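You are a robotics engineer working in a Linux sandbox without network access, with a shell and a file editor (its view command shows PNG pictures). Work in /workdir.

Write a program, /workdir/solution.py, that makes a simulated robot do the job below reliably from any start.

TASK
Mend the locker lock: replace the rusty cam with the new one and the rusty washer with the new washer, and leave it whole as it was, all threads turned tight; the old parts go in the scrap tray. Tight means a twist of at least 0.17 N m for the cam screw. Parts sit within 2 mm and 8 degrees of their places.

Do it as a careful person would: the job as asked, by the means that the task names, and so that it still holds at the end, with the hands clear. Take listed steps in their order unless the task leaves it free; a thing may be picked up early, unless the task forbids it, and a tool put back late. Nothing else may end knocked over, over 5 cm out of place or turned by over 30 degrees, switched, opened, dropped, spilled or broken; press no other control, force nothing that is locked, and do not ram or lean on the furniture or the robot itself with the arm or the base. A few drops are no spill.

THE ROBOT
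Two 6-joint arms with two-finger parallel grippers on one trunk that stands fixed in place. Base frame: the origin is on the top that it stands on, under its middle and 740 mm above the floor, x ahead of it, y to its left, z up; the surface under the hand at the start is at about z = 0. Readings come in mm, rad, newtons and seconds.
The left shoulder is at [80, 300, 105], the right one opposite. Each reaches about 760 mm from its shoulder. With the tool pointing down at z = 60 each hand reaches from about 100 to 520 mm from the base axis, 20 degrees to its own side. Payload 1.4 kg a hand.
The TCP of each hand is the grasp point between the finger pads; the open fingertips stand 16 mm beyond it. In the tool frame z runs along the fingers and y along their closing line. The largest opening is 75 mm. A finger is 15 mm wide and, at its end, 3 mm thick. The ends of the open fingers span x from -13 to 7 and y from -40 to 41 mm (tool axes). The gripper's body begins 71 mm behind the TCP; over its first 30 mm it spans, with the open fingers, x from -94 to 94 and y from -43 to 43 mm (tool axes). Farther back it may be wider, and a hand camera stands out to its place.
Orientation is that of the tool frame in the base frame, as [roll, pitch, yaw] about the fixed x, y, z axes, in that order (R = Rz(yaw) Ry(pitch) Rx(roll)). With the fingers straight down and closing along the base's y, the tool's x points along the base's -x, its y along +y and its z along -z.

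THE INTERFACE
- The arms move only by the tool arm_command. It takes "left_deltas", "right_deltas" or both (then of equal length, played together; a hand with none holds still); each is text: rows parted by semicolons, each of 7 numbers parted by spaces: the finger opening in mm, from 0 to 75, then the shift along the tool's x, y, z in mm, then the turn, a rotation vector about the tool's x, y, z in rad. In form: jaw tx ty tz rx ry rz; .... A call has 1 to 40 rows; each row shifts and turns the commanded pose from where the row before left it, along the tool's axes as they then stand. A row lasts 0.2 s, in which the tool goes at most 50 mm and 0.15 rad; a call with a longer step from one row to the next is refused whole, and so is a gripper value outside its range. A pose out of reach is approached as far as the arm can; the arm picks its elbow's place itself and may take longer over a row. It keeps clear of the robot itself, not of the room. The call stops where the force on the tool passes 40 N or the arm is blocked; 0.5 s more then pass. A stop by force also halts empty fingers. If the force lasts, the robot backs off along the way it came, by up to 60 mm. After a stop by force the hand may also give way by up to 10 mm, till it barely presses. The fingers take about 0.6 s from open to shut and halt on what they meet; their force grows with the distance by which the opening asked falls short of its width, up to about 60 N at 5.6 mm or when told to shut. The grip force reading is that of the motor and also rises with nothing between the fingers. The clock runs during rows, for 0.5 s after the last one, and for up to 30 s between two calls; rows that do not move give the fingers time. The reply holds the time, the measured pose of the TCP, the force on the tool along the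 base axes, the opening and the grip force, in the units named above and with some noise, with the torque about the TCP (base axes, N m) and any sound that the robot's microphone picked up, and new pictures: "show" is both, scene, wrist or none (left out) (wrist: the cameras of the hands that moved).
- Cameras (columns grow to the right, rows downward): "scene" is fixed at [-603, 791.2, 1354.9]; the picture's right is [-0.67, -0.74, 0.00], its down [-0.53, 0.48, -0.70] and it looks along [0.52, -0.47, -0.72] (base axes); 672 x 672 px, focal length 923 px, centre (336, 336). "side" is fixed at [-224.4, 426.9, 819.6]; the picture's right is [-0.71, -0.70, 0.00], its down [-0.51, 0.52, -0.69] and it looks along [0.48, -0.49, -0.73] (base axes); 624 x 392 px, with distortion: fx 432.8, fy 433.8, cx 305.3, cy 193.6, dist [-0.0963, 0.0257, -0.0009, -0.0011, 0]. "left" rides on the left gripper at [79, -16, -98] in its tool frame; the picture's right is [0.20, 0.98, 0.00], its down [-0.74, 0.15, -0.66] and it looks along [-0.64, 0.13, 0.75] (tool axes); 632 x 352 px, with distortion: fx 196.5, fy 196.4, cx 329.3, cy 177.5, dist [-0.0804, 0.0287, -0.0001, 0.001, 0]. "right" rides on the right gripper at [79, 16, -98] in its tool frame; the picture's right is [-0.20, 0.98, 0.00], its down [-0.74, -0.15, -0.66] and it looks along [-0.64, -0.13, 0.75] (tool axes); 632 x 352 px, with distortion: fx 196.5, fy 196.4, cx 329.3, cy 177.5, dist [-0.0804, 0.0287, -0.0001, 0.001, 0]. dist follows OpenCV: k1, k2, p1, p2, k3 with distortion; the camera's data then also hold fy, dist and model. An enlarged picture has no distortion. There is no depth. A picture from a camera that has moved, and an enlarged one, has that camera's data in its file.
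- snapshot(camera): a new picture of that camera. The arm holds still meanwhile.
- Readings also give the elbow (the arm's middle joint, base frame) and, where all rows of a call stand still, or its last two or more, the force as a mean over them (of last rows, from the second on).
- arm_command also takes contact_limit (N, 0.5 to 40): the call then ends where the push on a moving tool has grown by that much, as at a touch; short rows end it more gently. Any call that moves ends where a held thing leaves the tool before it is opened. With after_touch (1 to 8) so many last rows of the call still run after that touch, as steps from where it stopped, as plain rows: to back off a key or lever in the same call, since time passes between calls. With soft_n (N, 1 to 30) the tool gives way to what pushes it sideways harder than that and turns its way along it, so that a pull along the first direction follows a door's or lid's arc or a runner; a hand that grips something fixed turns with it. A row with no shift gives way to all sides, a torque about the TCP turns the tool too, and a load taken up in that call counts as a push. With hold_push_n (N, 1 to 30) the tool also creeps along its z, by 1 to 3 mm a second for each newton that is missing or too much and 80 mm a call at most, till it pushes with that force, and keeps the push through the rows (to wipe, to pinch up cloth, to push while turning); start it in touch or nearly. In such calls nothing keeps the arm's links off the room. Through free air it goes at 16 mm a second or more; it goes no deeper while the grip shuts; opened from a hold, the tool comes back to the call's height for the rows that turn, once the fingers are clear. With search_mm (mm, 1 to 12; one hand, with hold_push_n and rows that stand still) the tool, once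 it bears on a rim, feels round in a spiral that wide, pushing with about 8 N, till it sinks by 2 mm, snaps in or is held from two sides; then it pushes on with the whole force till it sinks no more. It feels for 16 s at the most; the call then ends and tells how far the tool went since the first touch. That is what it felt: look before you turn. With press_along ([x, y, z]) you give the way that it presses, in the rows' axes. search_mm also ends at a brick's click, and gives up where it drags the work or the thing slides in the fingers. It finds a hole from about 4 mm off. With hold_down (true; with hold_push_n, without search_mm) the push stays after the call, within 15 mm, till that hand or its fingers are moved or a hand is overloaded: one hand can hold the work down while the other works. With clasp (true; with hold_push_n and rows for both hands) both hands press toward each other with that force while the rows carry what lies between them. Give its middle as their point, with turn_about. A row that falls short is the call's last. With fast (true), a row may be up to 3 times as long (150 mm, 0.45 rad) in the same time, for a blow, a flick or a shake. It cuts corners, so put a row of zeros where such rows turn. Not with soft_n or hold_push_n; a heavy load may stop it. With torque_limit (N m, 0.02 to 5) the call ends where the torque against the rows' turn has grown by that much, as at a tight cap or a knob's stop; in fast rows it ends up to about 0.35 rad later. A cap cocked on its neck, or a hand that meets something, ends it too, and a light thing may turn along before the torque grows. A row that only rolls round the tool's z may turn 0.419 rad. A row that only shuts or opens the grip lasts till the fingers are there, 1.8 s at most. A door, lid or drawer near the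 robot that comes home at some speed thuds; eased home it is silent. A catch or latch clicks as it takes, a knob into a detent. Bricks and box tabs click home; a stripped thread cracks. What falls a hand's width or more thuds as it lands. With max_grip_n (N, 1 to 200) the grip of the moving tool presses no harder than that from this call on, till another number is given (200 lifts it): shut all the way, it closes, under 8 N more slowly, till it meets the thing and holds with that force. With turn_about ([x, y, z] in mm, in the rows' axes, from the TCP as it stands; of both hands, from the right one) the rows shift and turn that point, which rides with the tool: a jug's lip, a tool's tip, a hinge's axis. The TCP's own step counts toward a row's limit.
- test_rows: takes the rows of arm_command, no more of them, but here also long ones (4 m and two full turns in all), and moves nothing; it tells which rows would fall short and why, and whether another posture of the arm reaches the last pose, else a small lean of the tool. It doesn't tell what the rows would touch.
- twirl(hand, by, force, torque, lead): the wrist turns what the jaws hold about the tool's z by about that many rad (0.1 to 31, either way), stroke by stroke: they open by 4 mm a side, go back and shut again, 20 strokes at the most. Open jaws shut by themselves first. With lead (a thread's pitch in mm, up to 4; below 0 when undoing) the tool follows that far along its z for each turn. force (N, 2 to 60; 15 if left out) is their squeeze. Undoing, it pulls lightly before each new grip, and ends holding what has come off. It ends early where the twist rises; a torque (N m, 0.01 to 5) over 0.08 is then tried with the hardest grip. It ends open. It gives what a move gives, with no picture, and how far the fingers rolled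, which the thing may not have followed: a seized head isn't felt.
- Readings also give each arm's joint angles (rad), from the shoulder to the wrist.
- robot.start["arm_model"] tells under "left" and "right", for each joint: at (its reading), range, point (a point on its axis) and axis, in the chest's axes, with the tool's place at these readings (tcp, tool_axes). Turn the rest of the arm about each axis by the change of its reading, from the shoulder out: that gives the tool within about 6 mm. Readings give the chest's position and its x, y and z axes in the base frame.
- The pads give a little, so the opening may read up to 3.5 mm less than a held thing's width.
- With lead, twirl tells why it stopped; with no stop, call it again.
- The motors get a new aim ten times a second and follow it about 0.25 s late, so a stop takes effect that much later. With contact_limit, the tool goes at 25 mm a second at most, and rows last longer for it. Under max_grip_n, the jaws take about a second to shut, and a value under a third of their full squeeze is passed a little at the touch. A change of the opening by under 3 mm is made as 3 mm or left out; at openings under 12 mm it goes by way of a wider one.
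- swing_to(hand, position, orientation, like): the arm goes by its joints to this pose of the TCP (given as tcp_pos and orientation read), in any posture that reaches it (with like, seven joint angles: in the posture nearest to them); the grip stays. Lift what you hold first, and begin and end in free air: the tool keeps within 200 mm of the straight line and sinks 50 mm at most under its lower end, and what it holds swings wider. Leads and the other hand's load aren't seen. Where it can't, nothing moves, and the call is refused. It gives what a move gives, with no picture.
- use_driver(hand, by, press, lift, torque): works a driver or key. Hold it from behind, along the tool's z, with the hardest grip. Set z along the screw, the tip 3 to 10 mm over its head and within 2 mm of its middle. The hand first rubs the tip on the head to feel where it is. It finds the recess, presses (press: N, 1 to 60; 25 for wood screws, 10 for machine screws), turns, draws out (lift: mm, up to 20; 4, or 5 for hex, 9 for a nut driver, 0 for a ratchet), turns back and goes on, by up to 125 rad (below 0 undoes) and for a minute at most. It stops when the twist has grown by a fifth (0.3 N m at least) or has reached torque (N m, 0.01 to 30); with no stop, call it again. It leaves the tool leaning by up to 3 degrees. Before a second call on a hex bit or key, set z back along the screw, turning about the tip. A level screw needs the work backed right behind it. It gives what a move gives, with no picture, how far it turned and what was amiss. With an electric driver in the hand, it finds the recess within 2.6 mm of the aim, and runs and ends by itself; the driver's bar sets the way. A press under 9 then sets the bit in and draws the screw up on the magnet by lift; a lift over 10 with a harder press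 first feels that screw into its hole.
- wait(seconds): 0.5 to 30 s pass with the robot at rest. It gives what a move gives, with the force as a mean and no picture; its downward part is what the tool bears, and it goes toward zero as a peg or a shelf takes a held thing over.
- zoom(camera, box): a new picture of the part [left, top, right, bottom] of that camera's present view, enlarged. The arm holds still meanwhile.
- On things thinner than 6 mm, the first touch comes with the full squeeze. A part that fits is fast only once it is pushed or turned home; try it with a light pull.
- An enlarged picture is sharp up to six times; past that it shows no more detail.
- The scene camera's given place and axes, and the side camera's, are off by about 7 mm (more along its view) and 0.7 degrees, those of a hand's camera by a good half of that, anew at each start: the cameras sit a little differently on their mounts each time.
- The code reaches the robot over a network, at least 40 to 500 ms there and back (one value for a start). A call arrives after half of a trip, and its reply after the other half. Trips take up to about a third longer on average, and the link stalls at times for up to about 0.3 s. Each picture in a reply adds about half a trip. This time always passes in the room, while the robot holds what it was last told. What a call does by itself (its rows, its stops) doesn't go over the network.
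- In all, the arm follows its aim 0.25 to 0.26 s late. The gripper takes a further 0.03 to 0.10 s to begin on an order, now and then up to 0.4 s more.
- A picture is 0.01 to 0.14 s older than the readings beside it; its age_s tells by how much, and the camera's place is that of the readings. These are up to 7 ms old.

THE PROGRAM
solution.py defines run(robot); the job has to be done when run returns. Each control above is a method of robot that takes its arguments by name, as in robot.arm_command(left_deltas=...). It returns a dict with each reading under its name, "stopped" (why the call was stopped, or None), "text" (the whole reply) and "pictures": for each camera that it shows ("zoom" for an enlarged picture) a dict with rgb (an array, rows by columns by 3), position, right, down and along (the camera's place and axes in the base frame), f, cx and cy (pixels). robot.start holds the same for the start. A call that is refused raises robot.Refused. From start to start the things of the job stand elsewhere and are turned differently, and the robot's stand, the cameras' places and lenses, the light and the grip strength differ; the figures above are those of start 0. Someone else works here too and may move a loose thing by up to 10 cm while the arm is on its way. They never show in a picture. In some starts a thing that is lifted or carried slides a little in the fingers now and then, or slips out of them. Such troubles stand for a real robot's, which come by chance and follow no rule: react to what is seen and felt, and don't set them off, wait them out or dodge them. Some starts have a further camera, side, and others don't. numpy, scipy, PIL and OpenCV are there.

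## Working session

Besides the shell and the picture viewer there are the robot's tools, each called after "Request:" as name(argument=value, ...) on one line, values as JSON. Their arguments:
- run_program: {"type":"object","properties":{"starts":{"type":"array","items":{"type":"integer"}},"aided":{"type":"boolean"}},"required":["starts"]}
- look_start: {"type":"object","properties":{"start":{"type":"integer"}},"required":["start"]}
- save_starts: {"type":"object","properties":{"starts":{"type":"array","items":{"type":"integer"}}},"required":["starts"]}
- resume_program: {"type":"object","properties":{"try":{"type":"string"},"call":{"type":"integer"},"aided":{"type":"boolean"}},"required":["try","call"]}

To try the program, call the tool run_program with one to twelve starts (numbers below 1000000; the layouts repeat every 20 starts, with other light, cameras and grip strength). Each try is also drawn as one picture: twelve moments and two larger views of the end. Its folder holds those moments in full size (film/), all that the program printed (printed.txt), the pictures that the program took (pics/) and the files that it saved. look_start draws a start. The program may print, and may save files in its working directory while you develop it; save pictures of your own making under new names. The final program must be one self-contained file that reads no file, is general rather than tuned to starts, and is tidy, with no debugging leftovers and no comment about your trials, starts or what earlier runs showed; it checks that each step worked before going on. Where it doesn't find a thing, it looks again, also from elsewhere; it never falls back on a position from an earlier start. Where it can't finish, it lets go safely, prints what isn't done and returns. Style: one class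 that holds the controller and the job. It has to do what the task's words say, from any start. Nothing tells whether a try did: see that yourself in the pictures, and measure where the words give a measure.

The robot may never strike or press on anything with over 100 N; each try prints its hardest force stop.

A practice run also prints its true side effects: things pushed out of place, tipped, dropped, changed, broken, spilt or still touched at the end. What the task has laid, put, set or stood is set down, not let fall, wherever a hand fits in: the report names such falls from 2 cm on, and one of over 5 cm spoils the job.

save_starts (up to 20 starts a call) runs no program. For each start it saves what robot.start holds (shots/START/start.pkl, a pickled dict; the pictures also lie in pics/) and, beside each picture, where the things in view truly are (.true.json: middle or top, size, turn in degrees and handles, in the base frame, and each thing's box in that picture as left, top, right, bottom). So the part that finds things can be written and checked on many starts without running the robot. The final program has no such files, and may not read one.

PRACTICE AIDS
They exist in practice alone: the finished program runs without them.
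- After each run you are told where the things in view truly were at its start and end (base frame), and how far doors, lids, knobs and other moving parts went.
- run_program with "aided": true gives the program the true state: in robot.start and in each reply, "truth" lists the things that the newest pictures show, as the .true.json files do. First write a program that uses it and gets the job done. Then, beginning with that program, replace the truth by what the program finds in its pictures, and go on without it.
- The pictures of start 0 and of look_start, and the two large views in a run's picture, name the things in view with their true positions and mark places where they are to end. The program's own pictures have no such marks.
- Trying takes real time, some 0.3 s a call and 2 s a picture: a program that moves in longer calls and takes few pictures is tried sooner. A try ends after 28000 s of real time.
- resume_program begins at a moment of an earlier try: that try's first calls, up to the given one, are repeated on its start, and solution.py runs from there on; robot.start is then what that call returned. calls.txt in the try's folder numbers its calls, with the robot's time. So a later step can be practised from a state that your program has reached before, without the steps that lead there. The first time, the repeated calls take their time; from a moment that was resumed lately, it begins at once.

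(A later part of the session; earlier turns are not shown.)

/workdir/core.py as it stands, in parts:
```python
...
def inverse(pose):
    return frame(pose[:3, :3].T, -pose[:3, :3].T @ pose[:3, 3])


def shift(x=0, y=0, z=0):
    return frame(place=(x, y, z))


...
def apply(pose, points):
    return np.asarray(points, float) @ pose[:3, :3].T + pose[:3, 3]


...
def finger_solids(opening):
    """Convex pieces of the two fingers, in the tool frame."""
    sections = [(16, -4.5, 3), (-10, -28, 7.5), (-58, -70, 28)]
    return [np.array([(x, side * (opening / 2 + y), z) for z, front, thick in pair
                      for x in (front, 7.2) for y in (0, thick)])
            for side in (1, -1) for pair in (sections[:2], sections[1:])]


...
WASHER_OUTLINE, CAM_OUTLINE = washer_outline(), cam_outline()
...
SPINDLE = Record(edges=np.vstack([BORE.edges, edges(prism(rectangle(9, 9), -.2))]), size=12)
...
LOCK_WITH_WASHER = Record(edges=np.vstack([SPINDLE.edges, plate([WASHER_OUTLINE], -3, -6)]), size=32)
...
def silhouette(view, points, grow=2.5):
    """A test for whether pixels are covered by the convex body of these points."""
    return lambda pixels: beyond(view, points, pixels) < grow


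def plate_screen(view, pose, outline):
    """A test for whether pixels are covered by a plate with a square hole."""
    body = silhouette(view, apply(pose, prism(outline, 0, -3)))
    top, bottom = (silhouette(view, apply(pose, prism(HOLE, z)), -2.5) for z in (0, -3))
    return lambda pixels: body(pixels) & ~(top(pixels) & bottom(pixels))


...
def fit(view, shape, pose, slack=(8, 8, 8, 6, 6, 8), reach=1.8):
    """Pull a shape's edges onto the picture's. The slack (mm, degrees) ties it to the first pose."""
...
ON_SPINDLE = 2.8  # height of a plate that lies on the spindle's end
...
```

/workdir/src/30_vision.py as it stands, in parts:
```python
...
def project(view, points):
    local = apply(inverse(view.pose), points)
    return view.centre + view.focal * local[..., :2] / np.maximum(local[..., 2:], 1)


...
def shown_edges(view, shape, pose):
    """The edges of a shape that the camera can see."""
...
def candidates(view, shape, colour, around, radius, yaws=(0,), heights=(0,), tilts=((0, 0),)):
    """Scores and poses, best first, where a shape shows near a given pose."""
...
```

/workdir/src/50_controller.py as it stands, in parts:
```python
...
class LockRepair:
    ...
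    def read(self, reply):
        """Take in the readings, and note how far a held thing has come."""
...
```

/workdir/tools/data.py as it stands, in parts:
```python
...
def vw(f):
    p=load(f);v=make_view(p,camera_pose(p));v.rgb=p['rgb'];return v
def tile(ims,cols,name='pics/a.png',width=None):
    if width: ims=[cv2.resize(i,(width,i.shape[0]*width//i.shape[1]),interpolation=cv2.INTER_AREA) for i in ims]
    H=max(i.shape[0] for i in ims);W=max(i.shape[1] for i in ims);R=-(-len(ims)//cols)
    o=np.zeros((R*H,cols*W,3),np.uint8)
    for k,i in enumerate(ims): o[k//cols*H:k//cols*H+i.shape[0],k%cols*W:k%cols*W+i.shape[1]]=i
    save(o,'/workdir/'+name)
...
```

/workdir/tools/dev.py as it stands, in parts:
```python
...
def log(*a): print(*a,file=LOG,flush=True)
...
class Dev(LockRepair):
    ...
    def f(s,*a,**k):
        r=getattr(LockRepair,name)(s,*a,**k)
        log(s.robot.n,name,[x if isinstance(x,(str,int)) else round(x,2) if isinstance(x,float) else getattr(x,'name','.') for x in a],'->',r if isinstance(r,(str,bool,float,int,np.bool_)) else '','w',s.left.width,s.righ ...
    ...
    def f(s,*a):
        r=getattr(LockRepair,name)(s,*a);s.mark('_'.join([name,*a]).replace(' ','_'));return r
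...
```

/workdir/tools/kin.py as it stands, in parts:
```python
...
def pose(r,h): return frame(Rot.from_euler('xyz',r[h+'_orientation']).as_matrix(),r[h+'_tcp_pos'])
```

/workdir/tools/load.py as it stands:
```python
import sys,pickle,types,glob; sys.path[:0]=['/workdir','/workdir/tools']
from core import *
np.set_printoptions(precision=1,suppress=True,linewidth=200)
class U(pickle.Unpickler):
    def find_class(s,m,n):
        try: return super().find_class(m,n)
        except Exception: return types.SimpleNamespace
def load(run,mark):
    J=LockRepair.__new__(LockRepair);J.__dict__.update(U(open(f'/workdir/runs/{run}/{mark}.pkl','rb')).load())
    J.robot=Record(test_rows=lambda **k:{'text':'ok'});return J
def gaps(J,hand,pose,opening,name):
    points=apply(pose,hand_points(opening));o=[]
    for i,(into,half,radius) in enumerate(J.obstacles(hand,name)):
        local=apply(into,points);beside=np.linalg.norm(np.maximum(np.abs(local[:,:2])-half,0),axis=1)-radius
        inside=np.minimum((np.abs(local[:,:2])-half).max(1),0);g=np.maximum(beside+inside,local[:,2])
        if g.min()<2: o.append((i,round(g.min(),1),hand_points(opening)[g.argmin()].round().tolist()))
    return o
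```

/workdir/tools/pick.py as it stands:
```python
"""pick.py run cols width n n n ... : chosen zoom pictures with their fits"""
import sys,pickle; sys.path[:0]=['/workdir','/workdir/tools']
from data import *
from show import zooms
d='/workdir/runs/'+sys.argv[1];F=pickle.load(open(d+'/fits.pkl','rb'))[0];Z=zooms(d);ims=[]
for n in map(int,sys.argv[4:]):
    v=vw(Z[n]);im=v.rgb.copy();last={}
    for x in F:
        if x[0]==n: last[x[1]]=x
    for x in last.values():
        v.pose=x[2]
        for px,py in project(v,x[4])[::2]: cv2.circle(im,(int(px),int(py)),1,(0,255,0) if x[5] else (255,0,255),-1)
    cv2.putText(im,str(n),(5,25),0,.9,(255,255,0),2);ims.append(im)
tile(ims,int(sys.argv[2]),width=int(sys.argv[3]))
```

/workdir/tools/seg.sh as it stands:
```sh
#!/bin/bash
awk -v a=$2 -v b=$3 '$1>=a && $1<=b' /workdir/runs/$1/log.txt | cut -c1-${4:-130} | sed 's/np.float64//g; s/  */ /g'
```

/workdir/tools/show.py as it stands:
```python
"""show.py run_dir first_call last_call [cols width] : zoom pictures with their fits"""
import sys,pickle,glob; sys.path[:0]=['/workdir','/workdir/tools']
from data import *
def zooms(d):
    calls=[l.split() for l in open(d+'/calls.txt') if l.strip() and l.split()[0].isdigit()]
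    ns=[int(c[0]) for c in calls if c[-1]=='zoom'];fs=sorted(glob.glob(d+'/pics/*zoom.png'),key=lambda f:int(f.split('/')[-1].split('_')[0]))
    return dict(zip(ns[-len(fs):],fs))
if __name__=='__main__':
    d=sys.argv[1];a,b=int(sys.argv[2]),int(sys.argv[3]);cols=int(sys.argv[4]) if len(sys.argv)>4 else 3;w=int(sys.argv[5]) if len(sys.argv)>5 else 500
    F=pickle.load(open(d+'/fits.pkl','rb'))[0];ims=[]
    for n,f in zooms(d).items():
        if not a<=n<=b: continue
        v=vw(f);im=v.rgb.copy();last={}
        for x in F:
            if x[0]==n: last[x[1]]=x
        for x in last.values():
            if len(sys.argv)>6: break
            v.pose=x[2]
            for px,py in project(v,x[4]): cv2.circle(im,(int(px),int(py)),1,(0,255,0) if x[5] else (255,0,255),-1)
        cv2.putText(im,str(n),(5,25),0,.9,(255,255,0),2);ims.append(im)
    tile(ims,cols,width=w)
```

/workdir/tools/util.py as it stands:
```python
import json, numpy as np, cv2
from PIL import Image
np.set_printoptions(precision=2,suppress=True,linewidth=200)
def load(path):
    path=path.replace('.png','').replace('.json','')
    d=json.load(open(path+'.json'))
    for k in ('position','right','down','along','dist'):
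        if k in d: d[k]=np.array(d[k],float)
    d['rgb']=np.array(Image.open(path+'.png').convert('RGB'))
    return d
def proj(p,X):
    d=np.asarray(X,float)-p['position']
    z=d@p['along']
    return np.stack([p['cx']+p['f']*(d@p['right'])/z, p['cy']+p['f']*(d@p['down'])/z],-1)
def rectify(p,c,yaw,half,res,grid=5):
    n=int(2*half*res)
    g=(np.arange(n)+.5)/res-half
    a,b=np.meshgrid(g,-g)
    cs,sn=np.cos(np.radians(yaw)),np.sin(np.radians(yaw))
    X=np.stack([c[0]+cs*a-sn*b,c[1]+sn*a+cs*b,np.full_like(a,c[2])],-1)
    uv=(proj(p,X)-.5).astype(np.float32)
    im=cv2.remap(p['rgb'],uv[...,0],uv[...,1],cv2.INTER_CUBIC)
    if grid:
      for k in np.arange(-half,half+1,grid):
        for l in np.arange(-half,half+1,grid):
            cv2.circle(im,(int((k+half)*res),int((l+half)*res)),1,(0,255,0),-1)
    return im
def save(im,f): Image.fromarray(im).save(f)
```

View /workdir/pics/a.png

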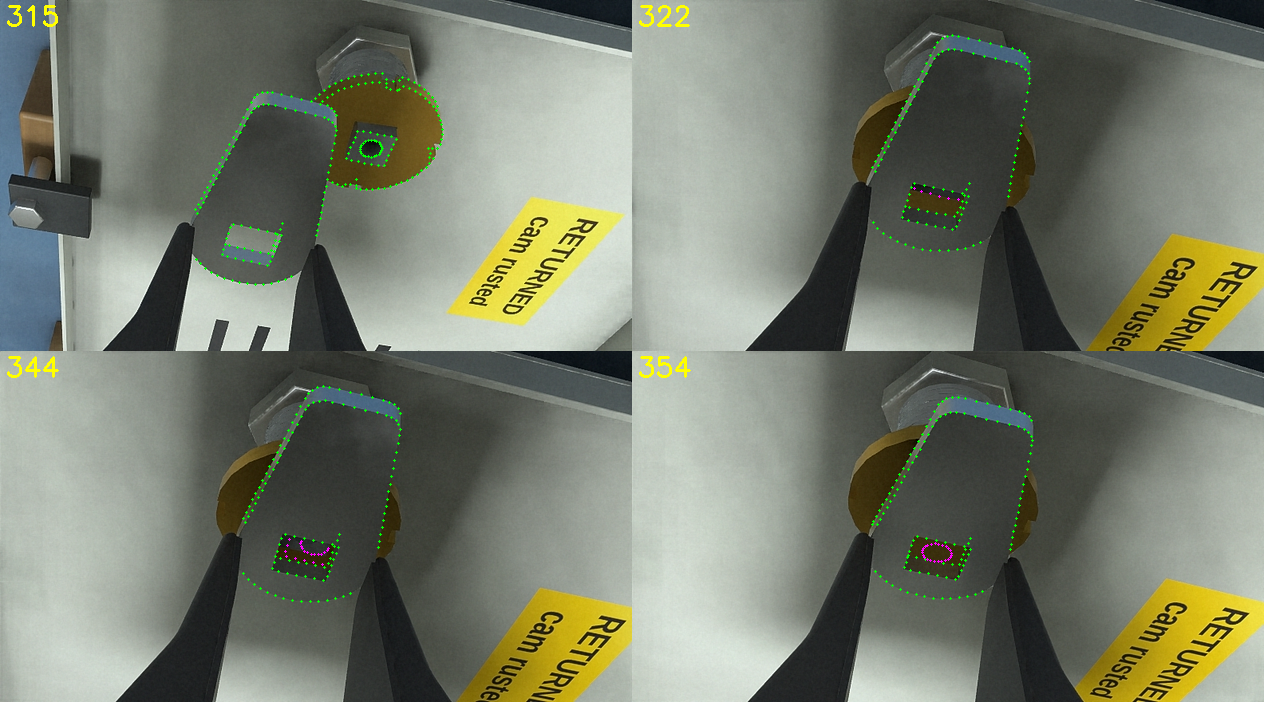

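```bash
cd /workdir && cat > /tmp/t2.py <<'EOF'
import sys,re; sys.path[:0]=['/workdir','/workdir/tools']
from load import *
from data import vw
from show import zooms
import core,time
def one(run):
    d='/workdir/runs/'+run;F=pickle.load(open(d+'/fits.pkl','rb'))[0];Z=zooms(d);J=load(run,'get_ready');out=[]
    ns=sorted({f[0] for f in F if f[1]=='SPINDLE'}&{f[0] for f in F if f[1]=='CAM'})[:20]
    for n in ns:
        cam=[f for f in F if f[0]==n and f[1]=='CAM'][-1];sp=[f for f in F if f[0]==n and f[1]=='SPINDLE'][-1]
        lock=[f for f in F if f[0]<n and f[1]=='LOCK_WITH_WASHER' and f[5]][-1][3]
        v=vw(Z[n]);v.pose=cam[2];part=cam[3]
        hand=min(J.hands,key=lambda h:np.linalg.norm(apply(v.pose@inverse(h.mount),(1.4,0,15))[:3]-part[:3,3])+5*abs((inverse(part)@v.pose@inverse(h.mount))[0,1]))
        tool=v.pose@inverse(hand.mount)
        v.screens=[silhouette(v,apply(tool,s),4) for s in finger_solids(22.3)]+[plate_screen(v,part,CAM_OUTLINE)]
        h=(inverse(lock)@part)[2,3];end=lock@shift(z=min(h-ON_SPINDLE,1))
        o='%d h%.1f %s'%(n,h,(inverse(sp[3])@part)[:2,3].round(1) if sp[5] else '-')
        for zs in (.01,2):
            got=[fit(v,LOCK_WITH_WASHER,end@shift(x,y),slack=(3,3,zs,.01,.01,1.5),reach=1.2) for x,y in product((0,-3,3),repeat=2)]
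            b=max(got,key=lambda f:f.score*(f.share>.18))
            o+='|%s %.2f/%.2f'%((inverse(b.pose)@part)[:3,3].round(1),b.score,b.share)
        out.append(o)
    return run+'\n  '+'\n  '.join(out)
from multiprocessing import Pool
for o in Pool(2).map(one,['060_start%d'%s for s in (81,83,85,89,90,96)]): print(o)
EOF
python3 /tmp/t2.py | sed 's/  */ /g'
```

```text
060_start81
 322 h4.4 -|[-3.5 0.5 3.4] 0.56/0.25|[-1.7 0.4 5.2] 0.80/0.25
 324 h4.3 -|[-2.9 -1.1 3.3] 0.60/0.25|[-1.1 -1.2 5.2] 0.81/0.24
 326 h4.4 -|[-2.9 -1.3 3.4] 0.67/0.26|[-1.2 -1.6 5.1] 0.85/0.23
 328 h4.4 -|[-2.9 -1.4 3.4] 0.60/0.25|[-1.2 -1.4 5.1] 0.84/0.23
 330 h4.0 -|[-3. -1.3 3. ] 0.58/0.27|[-1.2 -1.4 4.7] 0.82/0.24
 332 h3.7 -|[-3.6 -1.8 2.8] 0.73/0.24|[-2. -2. 4.4] 0.85/0.23
 334 h3.4 -|[-3.6 -1.3 2.8] 0.65/0.25|[-2. -1.4 4.5] 0.83/0.24
 336 h2.8 -|[-3. -0.9 2.8] 0.67/0.27|[-2.1 -0.9 3.7] 0.82/0.27
 338 h2.7 -|[-2.9 -0.8 2.8] 0.70/0.28|[-2.1 -0.8 3.6] 0.80/0.27
 340 h2.9 -|[-3. -0.3 2.8] 0.70/0.28|[-2.3 -0.2 3.6] 0.80/0.27
 342 h2.7 -|[-2.9 -0.7 2.8] 0.73/0.28|[-2.3 -0.6 3.5] 0.80/0.27
 344 h2.6 -|[-2.6 -0.6 2.8] 0.77/0.29|[-2.2 -0.5 3.3] 0.80/0.28
 346 h2.5 -|[-3. 0.1 2.8] 0.78/0.27|[-2.6 0.1 3.2] 0.80/0.27
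 348 h2.4 -|[-2.6 -0.6 2.8] 0.81/0.28|[-2.3 -0.6 3.1] 0.82/0.28
 364 h4.9 -|[-4.2 0.2 3.9] 0.60/0.25|[-2.7 0.4 5.6] 0.79/0.25
 366 h4.6 -|[-3.9 -0.6 3.6] 0.50/0.27|[-2.3 -0.4 5.5] 0.79/0.23
 368 h4.7 -|[-4. -0.2 3.7] 0.55/0.27|[-2.5 0. 5.4] 0.81/0.24
 370 h4.5 -|[-4. -0.2 3.5] 0.55/0.27|[-2.5 -0. 5.3] 0.80/0.24
 372 h4.6 -|[-3.9 -0.1 3.6] 0.59/0.26|[-2.1 -0.1 5.3] 0.80/0.26
 374 h4.2 -|[-3.5 -1.1 3.2] 0.52/0.27|[-1.9 -0.8 5.1] 0.82/0.26
060_start83
 333 h5.1 [-0.8 -1.1]|[ 0.5 -0.5 4.1] 0.57/0.26|[ 2.1 -0.5 6.2] 0.82/0.25
 335 h5.2 [-0.5 -0.5]|[0.7 0.1 4.2] 0.59/0.24|[2.3 0.1 6.1] 0.79/0.24
 337 h4.5 [ 1. -0.1]|[1.5 0.7 3.5] 0.47/0.25|[1.5 1.1 4.1] 0.37/0.24
 339 h4.6 -|[1.3 1.1 3.6] 0.45/0.26|[1.4 1.1 3.7] 0.45/0.24
 341 h4.2 -|[ 1.2 -0.5 3.2] 0.58/0.27|[ 2.2 -0.3 5. ] 0.65/0.24
 343 h4.2 [ 0.2 -1. ]|[ 0.9 -0.8 3.2] 0.55/0.26|[ 2.1 -0.6 5.2] 0.69/0.24
 345 h3.7 -|[ 0.7 -0.1 2.8] 0.51/0.24|[ 2. -0. 4.8] 0.66/0.24
 347 h4.4 [-0.7 -1.2]|[ 0.1 -0.8 3.4] 0.60/0.26|[ 1.4 -0.8 5.1] 0.71/0.25
 349 h4.4 -|[0.6 0.3 3.4] 0.53/0.22|[1.9 0.3 5.2] 0.65/0.21
 351 h4.3 [-0.2 -0.8]|[ 0.7 -0.6 3.3] 0.59/0.24|[ 1.8 -0.4 5.3] 0.72/0.25
 353 h3.8 -|[0.4 0.5 2.8] 0.45/0.25|[1.4 0.6 4.4] 0.51/0.23
 355 h3.8 [ 2.3 -0.5]|[ 0.4 -0.1 2.8] 0.55/0.22|[ 1.7 -0.2 4.5] 0.71/0.24
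 357 h3.7 [-1. 0.6]|[-1. 1. 2.8] 0.47/0.25|[4.3 2.4 6.3] 0.34/0.24
 359 h3.7 -|[-0.7 0.5 2.8] 0.45/0.26|[-3.2 0.8 -0.1] 0.36/0.27
 375 h3.4 [ 1.3 -0.5]|[ 1.4 -0.3 2.8] 0.63/0.27|[ 2.4 -0.3 4.2] 0.79/0.26
 377 h3.3 [ 1.2 -0.3]|[ 1.4 -0.1 2.8] 0.68/0.25|[ 2.2 -0. 4.1] 0.82/0.26
 379 h3.6 [ 0.4 -0.3]|[ 0.8 -0.2 2.8] 0.56/0.27|[1.8 0.1 4.6] 0.71/0.24
 381 h3.6 [-0.2 -0.4]|[ 0.3 -0.3 2.8] 0.61/0.25|[ 1.1 -0.1 4.4] 0.71/0.23
 383 h3.6 -|[2.7 1.2 2.8] 0.28/0.29|[-2.6 1.2 4.5] 0.29/0.23
 385 h3.6 [ 0.2 -1.2]|[2. 3.3 2.8] 0.31/0.21|[-0.1 -2.3 3.4] 0.32/0.26
060_start85
 388 h2.1 [ 1.1 -2.1]|[ 2.1 -2.3 2.8] 0.46/0.40|[ 1. -2.1 5.1] 0.52/0.40
 390 h2.3 [ 0.8 -1.4]|[ 1.7 -1.4 2.8] 0.43/0.45|[ 0.5 -1.3 5.3] 0.46/0.44
 392 h1.6 [ 0.1 -0.7]|[ 1.2 -0.9 2.8] 0.43/0.45|[ 0.3 -0.7 4.8] 0.49/0.44
060_start89
 298 h3.2 [ 1. -0.2]|[ 1. -0.1 2.8] 0.78/0.25|[ 0.6 -0.2 2.3] 0.79/0.25
 300 h3.2 [ 0.8 -0.2]|[ 0.8 -0.1 2.8] 0.78/0.24|[ 0.4 -0.2 2.4] 0.79/0.24
 302 h5.9 -|[-1.6 -0.7 4.9] 0.82/0.24|[-1.8 -0.7 4.7] 0.83/0.24
 304 h5.8 [-0.4 0.3]|[-0.5 -1.1 4.8] 0.84/0.25|[-0.6 -1.1 4.7] 0.82/0.25
 306 h5.6 [-0.2 -0.1]|[-0.3 -1.6 4.6] 0.83/0.25|[-0.4 -1.6 4.6] 0.83/0.25
 308 h5.6 [ 0.1 -0.2]|[ 0. -1.7 4.6] 0.82/0.24|[ 0.1 -1.7 4.7] 0.82/0.24
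 310 h5.6 [-1.9 -2.2]|[ 0.1 -1.7 4.6] 0.82/0.24|[ 0.1 -1.7 4.6] 0.82/0.24
 312 h5.5 -|[2.2 0.6 4.5] 0.72/0.23|[2.1 0.6 4.4] 0.73/0.23
 314 h5.6 -|[ 0.1 -1.5 4.6] 0.84/0.25|[-0.1 -1.5 4.4] 0.84/0.25
 316 h5.5 [0.7 0.7]|[ 0.4 -1. 4.5] 0.81/0.27|[ 0.3 -1. 4.4] 0.80/0.27
 318 h5.5 [-1.8 -1.9]|[ 0. -1.5 4.5] 0.83/0.25|[-0.2 -1.5 4.2] 0.84/0.25
 320 h5.6 -|[2.7 0.7 4.6] 0.75/0.23|[2.4 0.6 4.4] 0.76/0.24
 322 h5.3 [0.9 0.9]|[ 0.5 -0.7 4.3] 0.82/0.28|[ 0.5 -0.7 4.3] 0.81/0.28
 324 h5.5 -|[-1.5 -2.1 4.5] 0.82/0.21|[-1.9 -2.1 4.1] 0.84/0.22
060_start90
 322 h2.2 [1.6 0.2]|[1.5 0.3 2.8] 0.79/0.26|[1.4 0.3 2.6] 0.78/0.26
 324 h2.0 [ 0.4 -0.2]|[ 0.3 -0.2 2.8] 0.75/0.28|[-0. -0.2 2.3] 0.77/0.28
 326 h2.0 [ 0.5 -0.2]|[-3.8 2.1 2.8] 0.27/0.26|[-0.1 -0.2 2. ] 0.76/0.26
 328 h0.9 [1.3 0.1]|[0.8 0.2 2.8] 0.57/0.25|[ 0.1 -0. 1.2] 0.77/0.27
 330 h1.0 [1.2 0.1]|[1.2 0. 2.8] 0.67/0.25|[ 0.1 -0. 1.3] 0.78/0.26
060_start96
 293 h3.3 [-0.2 1.2]|[1.1 0.9 2.8] 0.45/0.42|[0.1 1. 4.8] 0.50/0.42
 295 h2.7 [-0.2 -0. ]|[ 1.1 -0.3 2.8] 0.46/0.42|[ 0.2 -0.2 4.7] 0.50/0.41
 297 h2.4 [-0.3 -0.1]|[ 1.1 -0.5 2.8] 0.48/0.42|[ 0.5 -0.3 4.1] 0.48/0.42
```

```bash
cd /workdir && python3 tools/pick.py 060_start85 2 632 388 392 && cp pics/a.png /tmp/a1.png && python3 tools/pick.py 060_start96 2 632 293 297 && python3 -c "
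from PIL import Image
a=Image.open('/tmp/a1.png');b=Image.open('/workdir/pics/a.png');o=Image.new('RGB',(a.width,a.height+b.height));o.paste(a,(0,0));o.paste(b,(0,a.height));o.save('/workdir/pics/a.png')"; tools/seg.sh 060_start85 378 400 110
```

```text
380 pick ['.', 'new cam'] -> True w 60.1 22.4 t 591.8
383 fit CAM OK 0.88 0.46 [ 297.83 -183.21 99.61] yaw 94.8 [-4.5 -1.6]
383 fit LOCK_WITH_WASHER OK 0.82 0.55 [ 303.13 -174.58 63.58] yaw 96.1 [-4.5 -3.1]
386 trim True 2 [ 1.4 1.2 -7.1] -> [ 0.23 0.26 -0.07] [ 0.6 -1.1 -0.1]
387 trim True 1 [ 0.4 0.4 -2.6] -> [0.78 0.79 0.85] [ 0.9 -1.6 -0.2]
388 fit CAM OK 0.91 0.46 [ 302.25 -176.13 65.5 ] yaw 96.3 [-2.8 -2.3]
388 fit SPINDLE OK 0.95 0.42 [ 300.48 -177.24 62.81] yaw 94.9 [-4.5 -3.1]
389 trim True 1 [-1.8 -1.2 -1. ] -> [-0.6 -1.73 -0.14] [ 1. -1.8 -0.7]
390 fit CAM OK 0.92 0.46 [ 301.2 -176.5 65.6] yaw 95.6 [-2.8 -2.1]
390 fit SPINDLE OK 0.96 0.60 [ 300.06 -177.23 63.04] yaw 94.7 [-4.5 -3.1]
391 trim True 1 [-1.2 -0.8 -0.8] -> [-0.47 -1.44 0.37] [ 1.2 -1.9 -0.3]
392 fit CAM OK 0.89 0.46 [ 300.74 -176.55 64.86] yaw 95.1 [-2.8 -2. ]
392 fit SPINDLE OK 0.96 0.61 [ 300.25 -176.59 62.34] yaw 95.7 [-4.5 -3.1]
393 trim True 1 [-0.6 -0.1 -0.8] -> [ 0.27 -0.4 1.51] [ 1.2 -2.2 1.2]
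394 fit CAM OK 0.82 0.46 [ 299.78 -177.23 62.95] yaw 94.4 [-2.3 -1.6]
394 steer 4 1.1,-2.0,2.1 0.8,-1.4,2.3 0.1,-0.7,1.6 z -0.2 []
399 fit CAM OK 0.79 0.49 [ 300.53 -176.51 60.81] yaw 96.0 [-4.6 -3.6]
399 fit BORE OK 0.97 1.00 [ 300.63 -176.52 60.82] yaw 96.0 [-4.6 -3.6]
399 press_home True [(-87.9), (-96.5), (-80.4), (-83.9)] [] [-0.8, 0.2
```

View /workdir/pics/a.png

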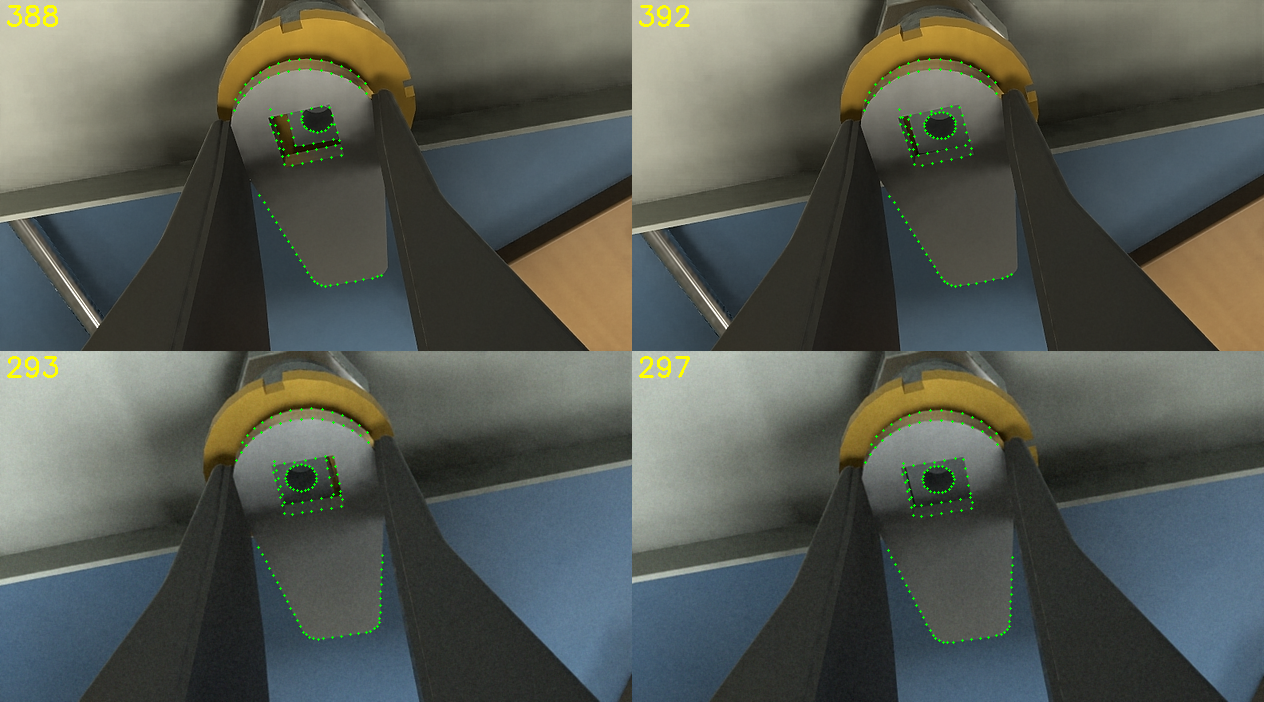

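```bash
cd /workdir && python3 - <<'EOF'
s=open('/tmp/t2.py').read()
s=s.replace(s[s.index("        hand=min("):s.index("        tool=")],"""        w=[l for l in open(d+'/log.txt',errors='ignore') if "pick ['.', 'new cam'] -> True" in l and int(l.split()[0])<n][-1].split()
        hand=J.left if abs(float(w[w.index('w')+1])-22.3)<1.5 else J.right
""")
s=s.replace("[:20]","[:9]").replace("(81,83,85,89,90,96)","(83,84,85,96)").replace("o='%d h%.1f %s'%(n,h,","o='%s %d h%.1f %s'%(hand.name,n,h,")
open('/tmp/t2.py','w').write(s)
EOF
python3 /tmp/t2.py | sed 's/  */ /g'
```

```text
060_start83
 left 333 h5.1 [-0.8 -1.1]|[ 0.5 -0.5 4.1] 0.57/0.26|[ 2.1 -0.5 6.2] 0.82/0.25
 left 335 h5.2 [-0.5 -0.5]|[0.7 0.1 4.2] 0.59/0.24|[2.3 0.1 6.1] 0.79/0.24
 left 337 h4.5 [ 1. -0.1]|[1.5 0.7 3.5] 0.47/0.25|[1.5 1.1 4.1] 0.37/0.24
 left 339 h4.6 -|[1.3 1.1 3.6] 0.45/0.26|[1.4 1.1 3.7] 0.45/0.24
 left 341 h4.2 -|[ 1.2 -0.5 3.2] 0.58/0.27|[ 2.2 -0.3 5. ] 0.65/0.24
 left 343 h4.2 [ 0.2 -1. ]|[ 0.9 -0.8 3.2] 0.55/0.26|[ 2.1 -0.6 5.2] 0.69/0.24
 left 345 h3.7 -|[ 0.7 -0.1 2.8] 0.51/0.24|[ 2. -0. 4.8] 0.66/0.24
 left 347 h4.4 [-0.7 -1.2]|[ 0.1 -0.8 3.4] 0.60/0.26|[ 1.4 -0.8 5.1] 0.71/0.25
 left 349 h4.4 -|[0.6 0.3 3.4] 0.53/0.22|[1.9 0.3 5.2] 0.65/0.21
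060_start84
 right 358 h2.8 [-0.5 0.2]|[-0.6 0.2 2.8] 0.70/0.35|[-0.6 0.1 2.6] 0.70/0.36
 right 360 h2.0 [ 0.1 -0.1]|[ 0. -0.2 2.8] 0.66/0.36|[-1.9 -3.1 4.6] 0.40/0.35
 right 362 h2.0 [0.1 0.1]|[ 0. -0.1 2.8] 0.67/0.36|[-3.2 -4. 2.2] 0.39/0.34
060_start85
 right 388 h2.1 [ 1.1 -2.1]|[ 2.1 -2.3 2.8] 0.46/0.40|[ 1. -2.1 5.1] 0.52/0.40
 right 390 h2.3 [ 0.8 -1.4]|[ 1.7 -1.4 2.8] 0.43/0.45|[ 0.5 -1.3 5.3] 0.46/0.44
 right 392 h1.6 [ 0.1 -0.7]|[ 1.2 -0.9 2.8] 0.43/0.45|[ 0.3 -0.7 4.8] 0.49/0.44
060_start96
 right 293 h3.3 [-0.2 1.2]|[1.1 0.9 2.8] 0.45/0.42|[0.1 1. 4.8] 0.50/0.42
 right 295 h2.7 [-0.2 -0. ]|[ 1.1 -0.3 2.8] 0.46/0.42|[ 0.2 -0.2 4.7] 0.50/0.41
 right 297 h2.4 [-0.3 -0.1]|[ 1.1 -0.5 2.8] 0.48/0.42|[ 0.5 -0.3 4.1] 0.48/0.42
```

```bash
cd /workdir && cat > /tmp/t4.py <<'EOF'
import sys; sys.path[:0]=['/workdir','/workdir/tools']
from load import *
from data import vw,tile
from show import zooms
ims=[]
for run,n in (('060_start85',392),('060_start96',297),('060_start84',362),('060_start90',324)):
    d='/workdir/runs/'+run;F=pickle.load(open(d+'/fits.pkl','rb'))[0];Z=zooms(d)
    sp=[f for f in F if f[0]==n and f[1]=='SPINDLE'][-1];v=vw(Z[n]);v.pose=sp[2];im=v.rgb.copy()
    for px,py in project(v,apply(sp[3],shown_edges(v,LOCK_WITH_WASHER,sp[3])[:,:3])): cv2.circle(im,(int(px),int(py)),1,(0,255,0),-1)
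    ims.append(im)
tile(ims,2,width=700)
EOF
python3 /tmp/t4.py
```

```text
(no output)
```

View /workdir/pics/a.png

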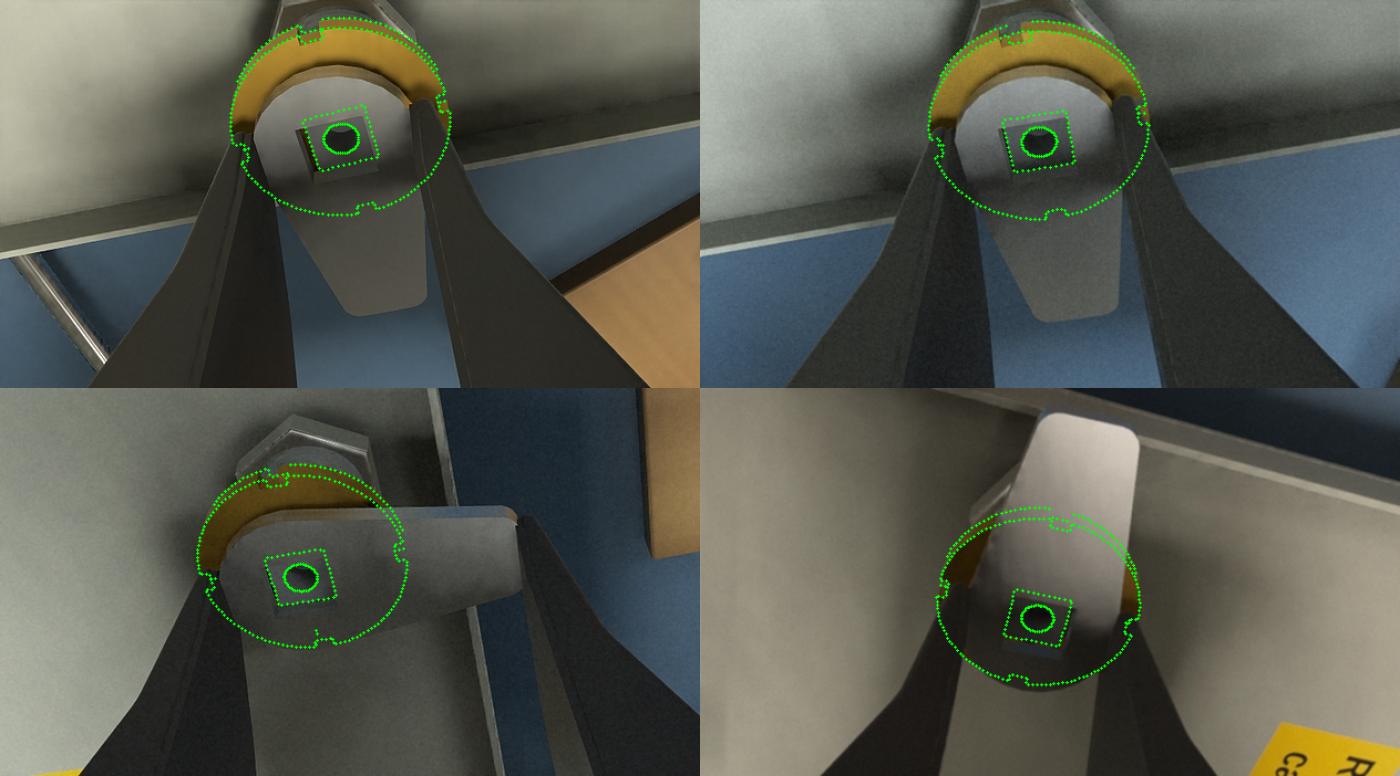

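```bash
cd /workdir && python3 - <<'EOF'
s=open('/tmp/t2.py').read()
i=s.index("        for zs in");j=s.index("        out.append(o)")
s=s[:i]+"""        t=time.process_time()
        st=[p for sh in (SPINDLE,LOCK_WITH_WASHER) for _,p in candidates(v,sh,None,end,5,(-3,0,3),(0,-2))[:3]]
        for starts,zs in ((st,1),([end@shift(x,y) for x,y in product((-3,0,3),repeat=2)]+st,1)):
            got=[fit(v,LOCK_WITH_WASHER,p,slack=(3,3,zs,.01,.01,1.5),reach=1.2) for p in starts]
            b=max(got,key=lambda f:f.score)
            o+='|%s %.2f/%.2f'%((inverse(b.pose)@part)[:3,3].round(1),b.score,b.share)
"""+s[j:]
s=s.replace("[:9]","[:28:2]").replace("(83,84,85,96)","(81,83,84,85,89,90,96)").replace("o='%s %d h%.1f %s'%(hand.name,n,h,","o='%d h%.1f %s'%(n,h,")
open('/tmp/t2.py','w').write(s)
EOF
time python3 /tmp/t2.py | sed 's/  */ /g'
```

```text
060_start81
 322 h4.4 -|[-1.7 0.5 5.1] 0.85/0.26|[-1.7 0.5 5.1] 0.85/0.26
 326 h4.4 -|[-1.3 -1.5 5.1] 0.90/0.23|[-1.3 -1.5 5.1] 0.90/0.23
 330 h4.0 -|[-1.2 -1.4 4.8] 0.82/0.24|[-1.2 -1.4 4.8] 0.82/0.24
 334 h3.4 -|[-2. -1.2 4.5] 0.87/0.25|[-2. -1.2 4.5] 0.87/0.25
 338 h2.7 -|[-2.2 -0.8 3.6] 0.80/0.27|[-2.2 -0.8 3.6] 0.80/0.27
 342 h2.7 -|[-1.2 -0.3 2.1] 0.37/0.28|[-2.3 -0.6 3.4] 0.80/0.27
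 346 h2.5 -|[-2.5 0.3 3.3] 0.86/0.27|[-2.5 0.3 3.3] 0.86/0.27
 364 h4.9 -|[-2.7 0.6 5.6] 0.87/0.27|[-2.7 0.6 5.6] 0.87/0.27
 368 h4.7 -|[-2.5 0.1 5.4] 0.87/0.24|[-2.5 0.1 5.4] 0.87/0.24
 372 h4.6 -|[-2.2 0. 5.1] 0.86/0.26|[-2.2 0. 5.1] 0.86/0.26
 376 h4.1 -|[-2. -0.9 4.9] 0.87/0.26|[-2. -0.9 4.9] 0.87/0.26
 380 h3.8 -|[-1.8 -1. 4.5] 0.84/0.26|[-1.8 -1. 4.5] 0.84/0.26
 384 h3.5 -|[-1.6 -0.6 4.3] 0.85/0.26|[-1.6 -0.6 4.3] 0.85/0.26
 388 h2.6 -|[-1.5 -0.9 3.3] 0.72/0.30|[-1.5 -0.9 3.2] 0.74/0.30
060_start83
 333 h5.1 [-0.8 -1.1]|[ 2.1 -0.6 6.3] 0.83/0.25|[ 2.1 -0.6 6.3] 0.83/0.25
 337 h4.5 [ 1. -0.1]|[2.9 0.7 5.1] 0.68/0.23|[2.9 0.7 5.1] 0.68/0.23
 341 h4.2 -|[ 2.2 -0.4 5.1] 0.68/0.24|[ 2.2 -0.4 5.1] 0.68/0.24
 345 h3.7 -|[ 2.1 -0.1 4.9] 0.66/0.23|[ 2.1 -0.1 4.9] 0.66/0.23
 349 h4.4 -|[1.9 0.4 5.2] 0.66/0.22|[1.9 0.4 5.2] 0.66/0.22
 353 h3.8 -|[1.9 0.5 4.7] 0.70/0.22|[1.9 0.5 4.7] 0.70/0.22
 357 h3.7 [-1. 0.6]|[0.5 0.8 4.4] 0.77/0.25|[0.5 0.8 4.4] 0.77/0.25
 375 h3.4 [ 1.3 -0.5]|[ 2.5 -0.2 4.3] 0.79/0.26|[ 2.5 -0.2 4.3] 0.79/0.26
 379 h3.6 [ 0.4 -0.3]|[ 1.8 -0. 4.6] 0.71/0.23|[ 1.8 -0. 4.6] 0.71/0.23
 383 h3.6 -|[1.2 0.1 4.4] 0.75/0.22|[1.2 0.1 4.4] 0.75/0.22
 387 h3.6 [ 0.3 -0.6]|[ 1.6 -0.4 4.4] 0.72/0.24|[ 1.6 -0.4 4.4] 0.72/0.24
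 391 h3.0 [ 0.1 -0. ]|[1.2 0.2 4.1] 0.79/0.22|[1.2 0.2 4.1] 0.79/0.22
 395 h3.0 [-0.5 -0.4]|[ 0.4 -0.2 3.7] 0.75/0.26|[ 0.4 -0.1 3.8] 0.76/0.26
 399 h1.9 [0.7 0.1]|[0.9 0.3 3. ] 0.83/0.23|[0.9 0.3 3. ] 0.83/0.23
060_start84
 358 h2.8 [-0.5 0.2]|[-0.6 0.1 2.6] 0.76/0.35|[-0.6 0.1 2.6] 0.76/0.35
 362 h2.0 [0.1 0.1]|[-0.2 -0.4 2.1] 0.74/0.36|[-0.2 -0.4 2.1] 0.74/0.36
060_start85
 388 h2.1 [ 1.1 -2.1]|[ 0.6 -1.9 3.2] 0.90/0.44|[ 0.6 -1.9 3.2] 0.90/0.44
 392 h1.6 [ 0.1 -0.7]|[-0.1 -0.6 2.8] 0.90/0.45|[-0.1 -0.6 2.8] 0.90/0.45
060_start89
 298 h3.2 [ 1. -0.2]|[ 0.8 -0.1 2.5] 0.79/0.25|[ 0.8 -0.1 2.5] 0.79/0.25
 302 h5.9 -|[-1.8 -0.7 4.7] 0.83/0.24|[-1.8 -0.7 4.7] 0.83/0.24
 306 h5.6 [-0.2 -0.1]|[ 3.3 -1.7 5.5] 0.41/0.24|[-0.4 -1.6 4.6] 0.83/0.25
 310 h5.6 [-1.9 -2.2]|[ 4.7 -1.2 6.7] 0.43/0.23|[ 0.1 -1.7 4.6] 0.82/0.24
 314 h5.6 -|[ 4.7 -0.9 6.7] 0.43/0.24|[-0.1 -1.5 4.4] 0.84/0.25
 318 h5.5 [-1.8 -1.9]|[ 0.1 -1.4 4.6] 0.81/0.27|[-0.2 -1.5 4.3] 0.84/0.25
 322 h5.3 [0.9 0.9]|[ 0.6 -0.7 4.4] 0.82/0.28|[ 0.6 -0.7 4.4] 0.82/0.28
060_start90
 322 h2.2 [1.6 0.2]|[1.4 0.3 2.7] 0.81/0.25|[1.4 0.3 2.7] 0.81/0.25
 326 h2.0 [ 0.5 -0.2]|[ 0. -0.2 2.2] 0.74/0.26|[ 0. -0.2 2.2] 0.74/0.26
 330 h1.0 [1.2 0.1]|[ 0.2 -0. 1.5] 0.76/0.26|[ 0.2 -0. 1.5] 0.77/0.26
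060_start96
 293 h3.3 [-0.2 1.2]|[-0.4 1.2 3.2] 0.86/0.43|[-0.4 1.2 3.2] 0.86/0.43
 297 h2.4 [-0.3 -0.1]|[-0.1 -0.2 2.3] 0.87/0.42|[-0.1 -0.2 2.3] 0.87/0.42
real	0m13.267s
user	0m24.895s
sys	0m0.445s
```

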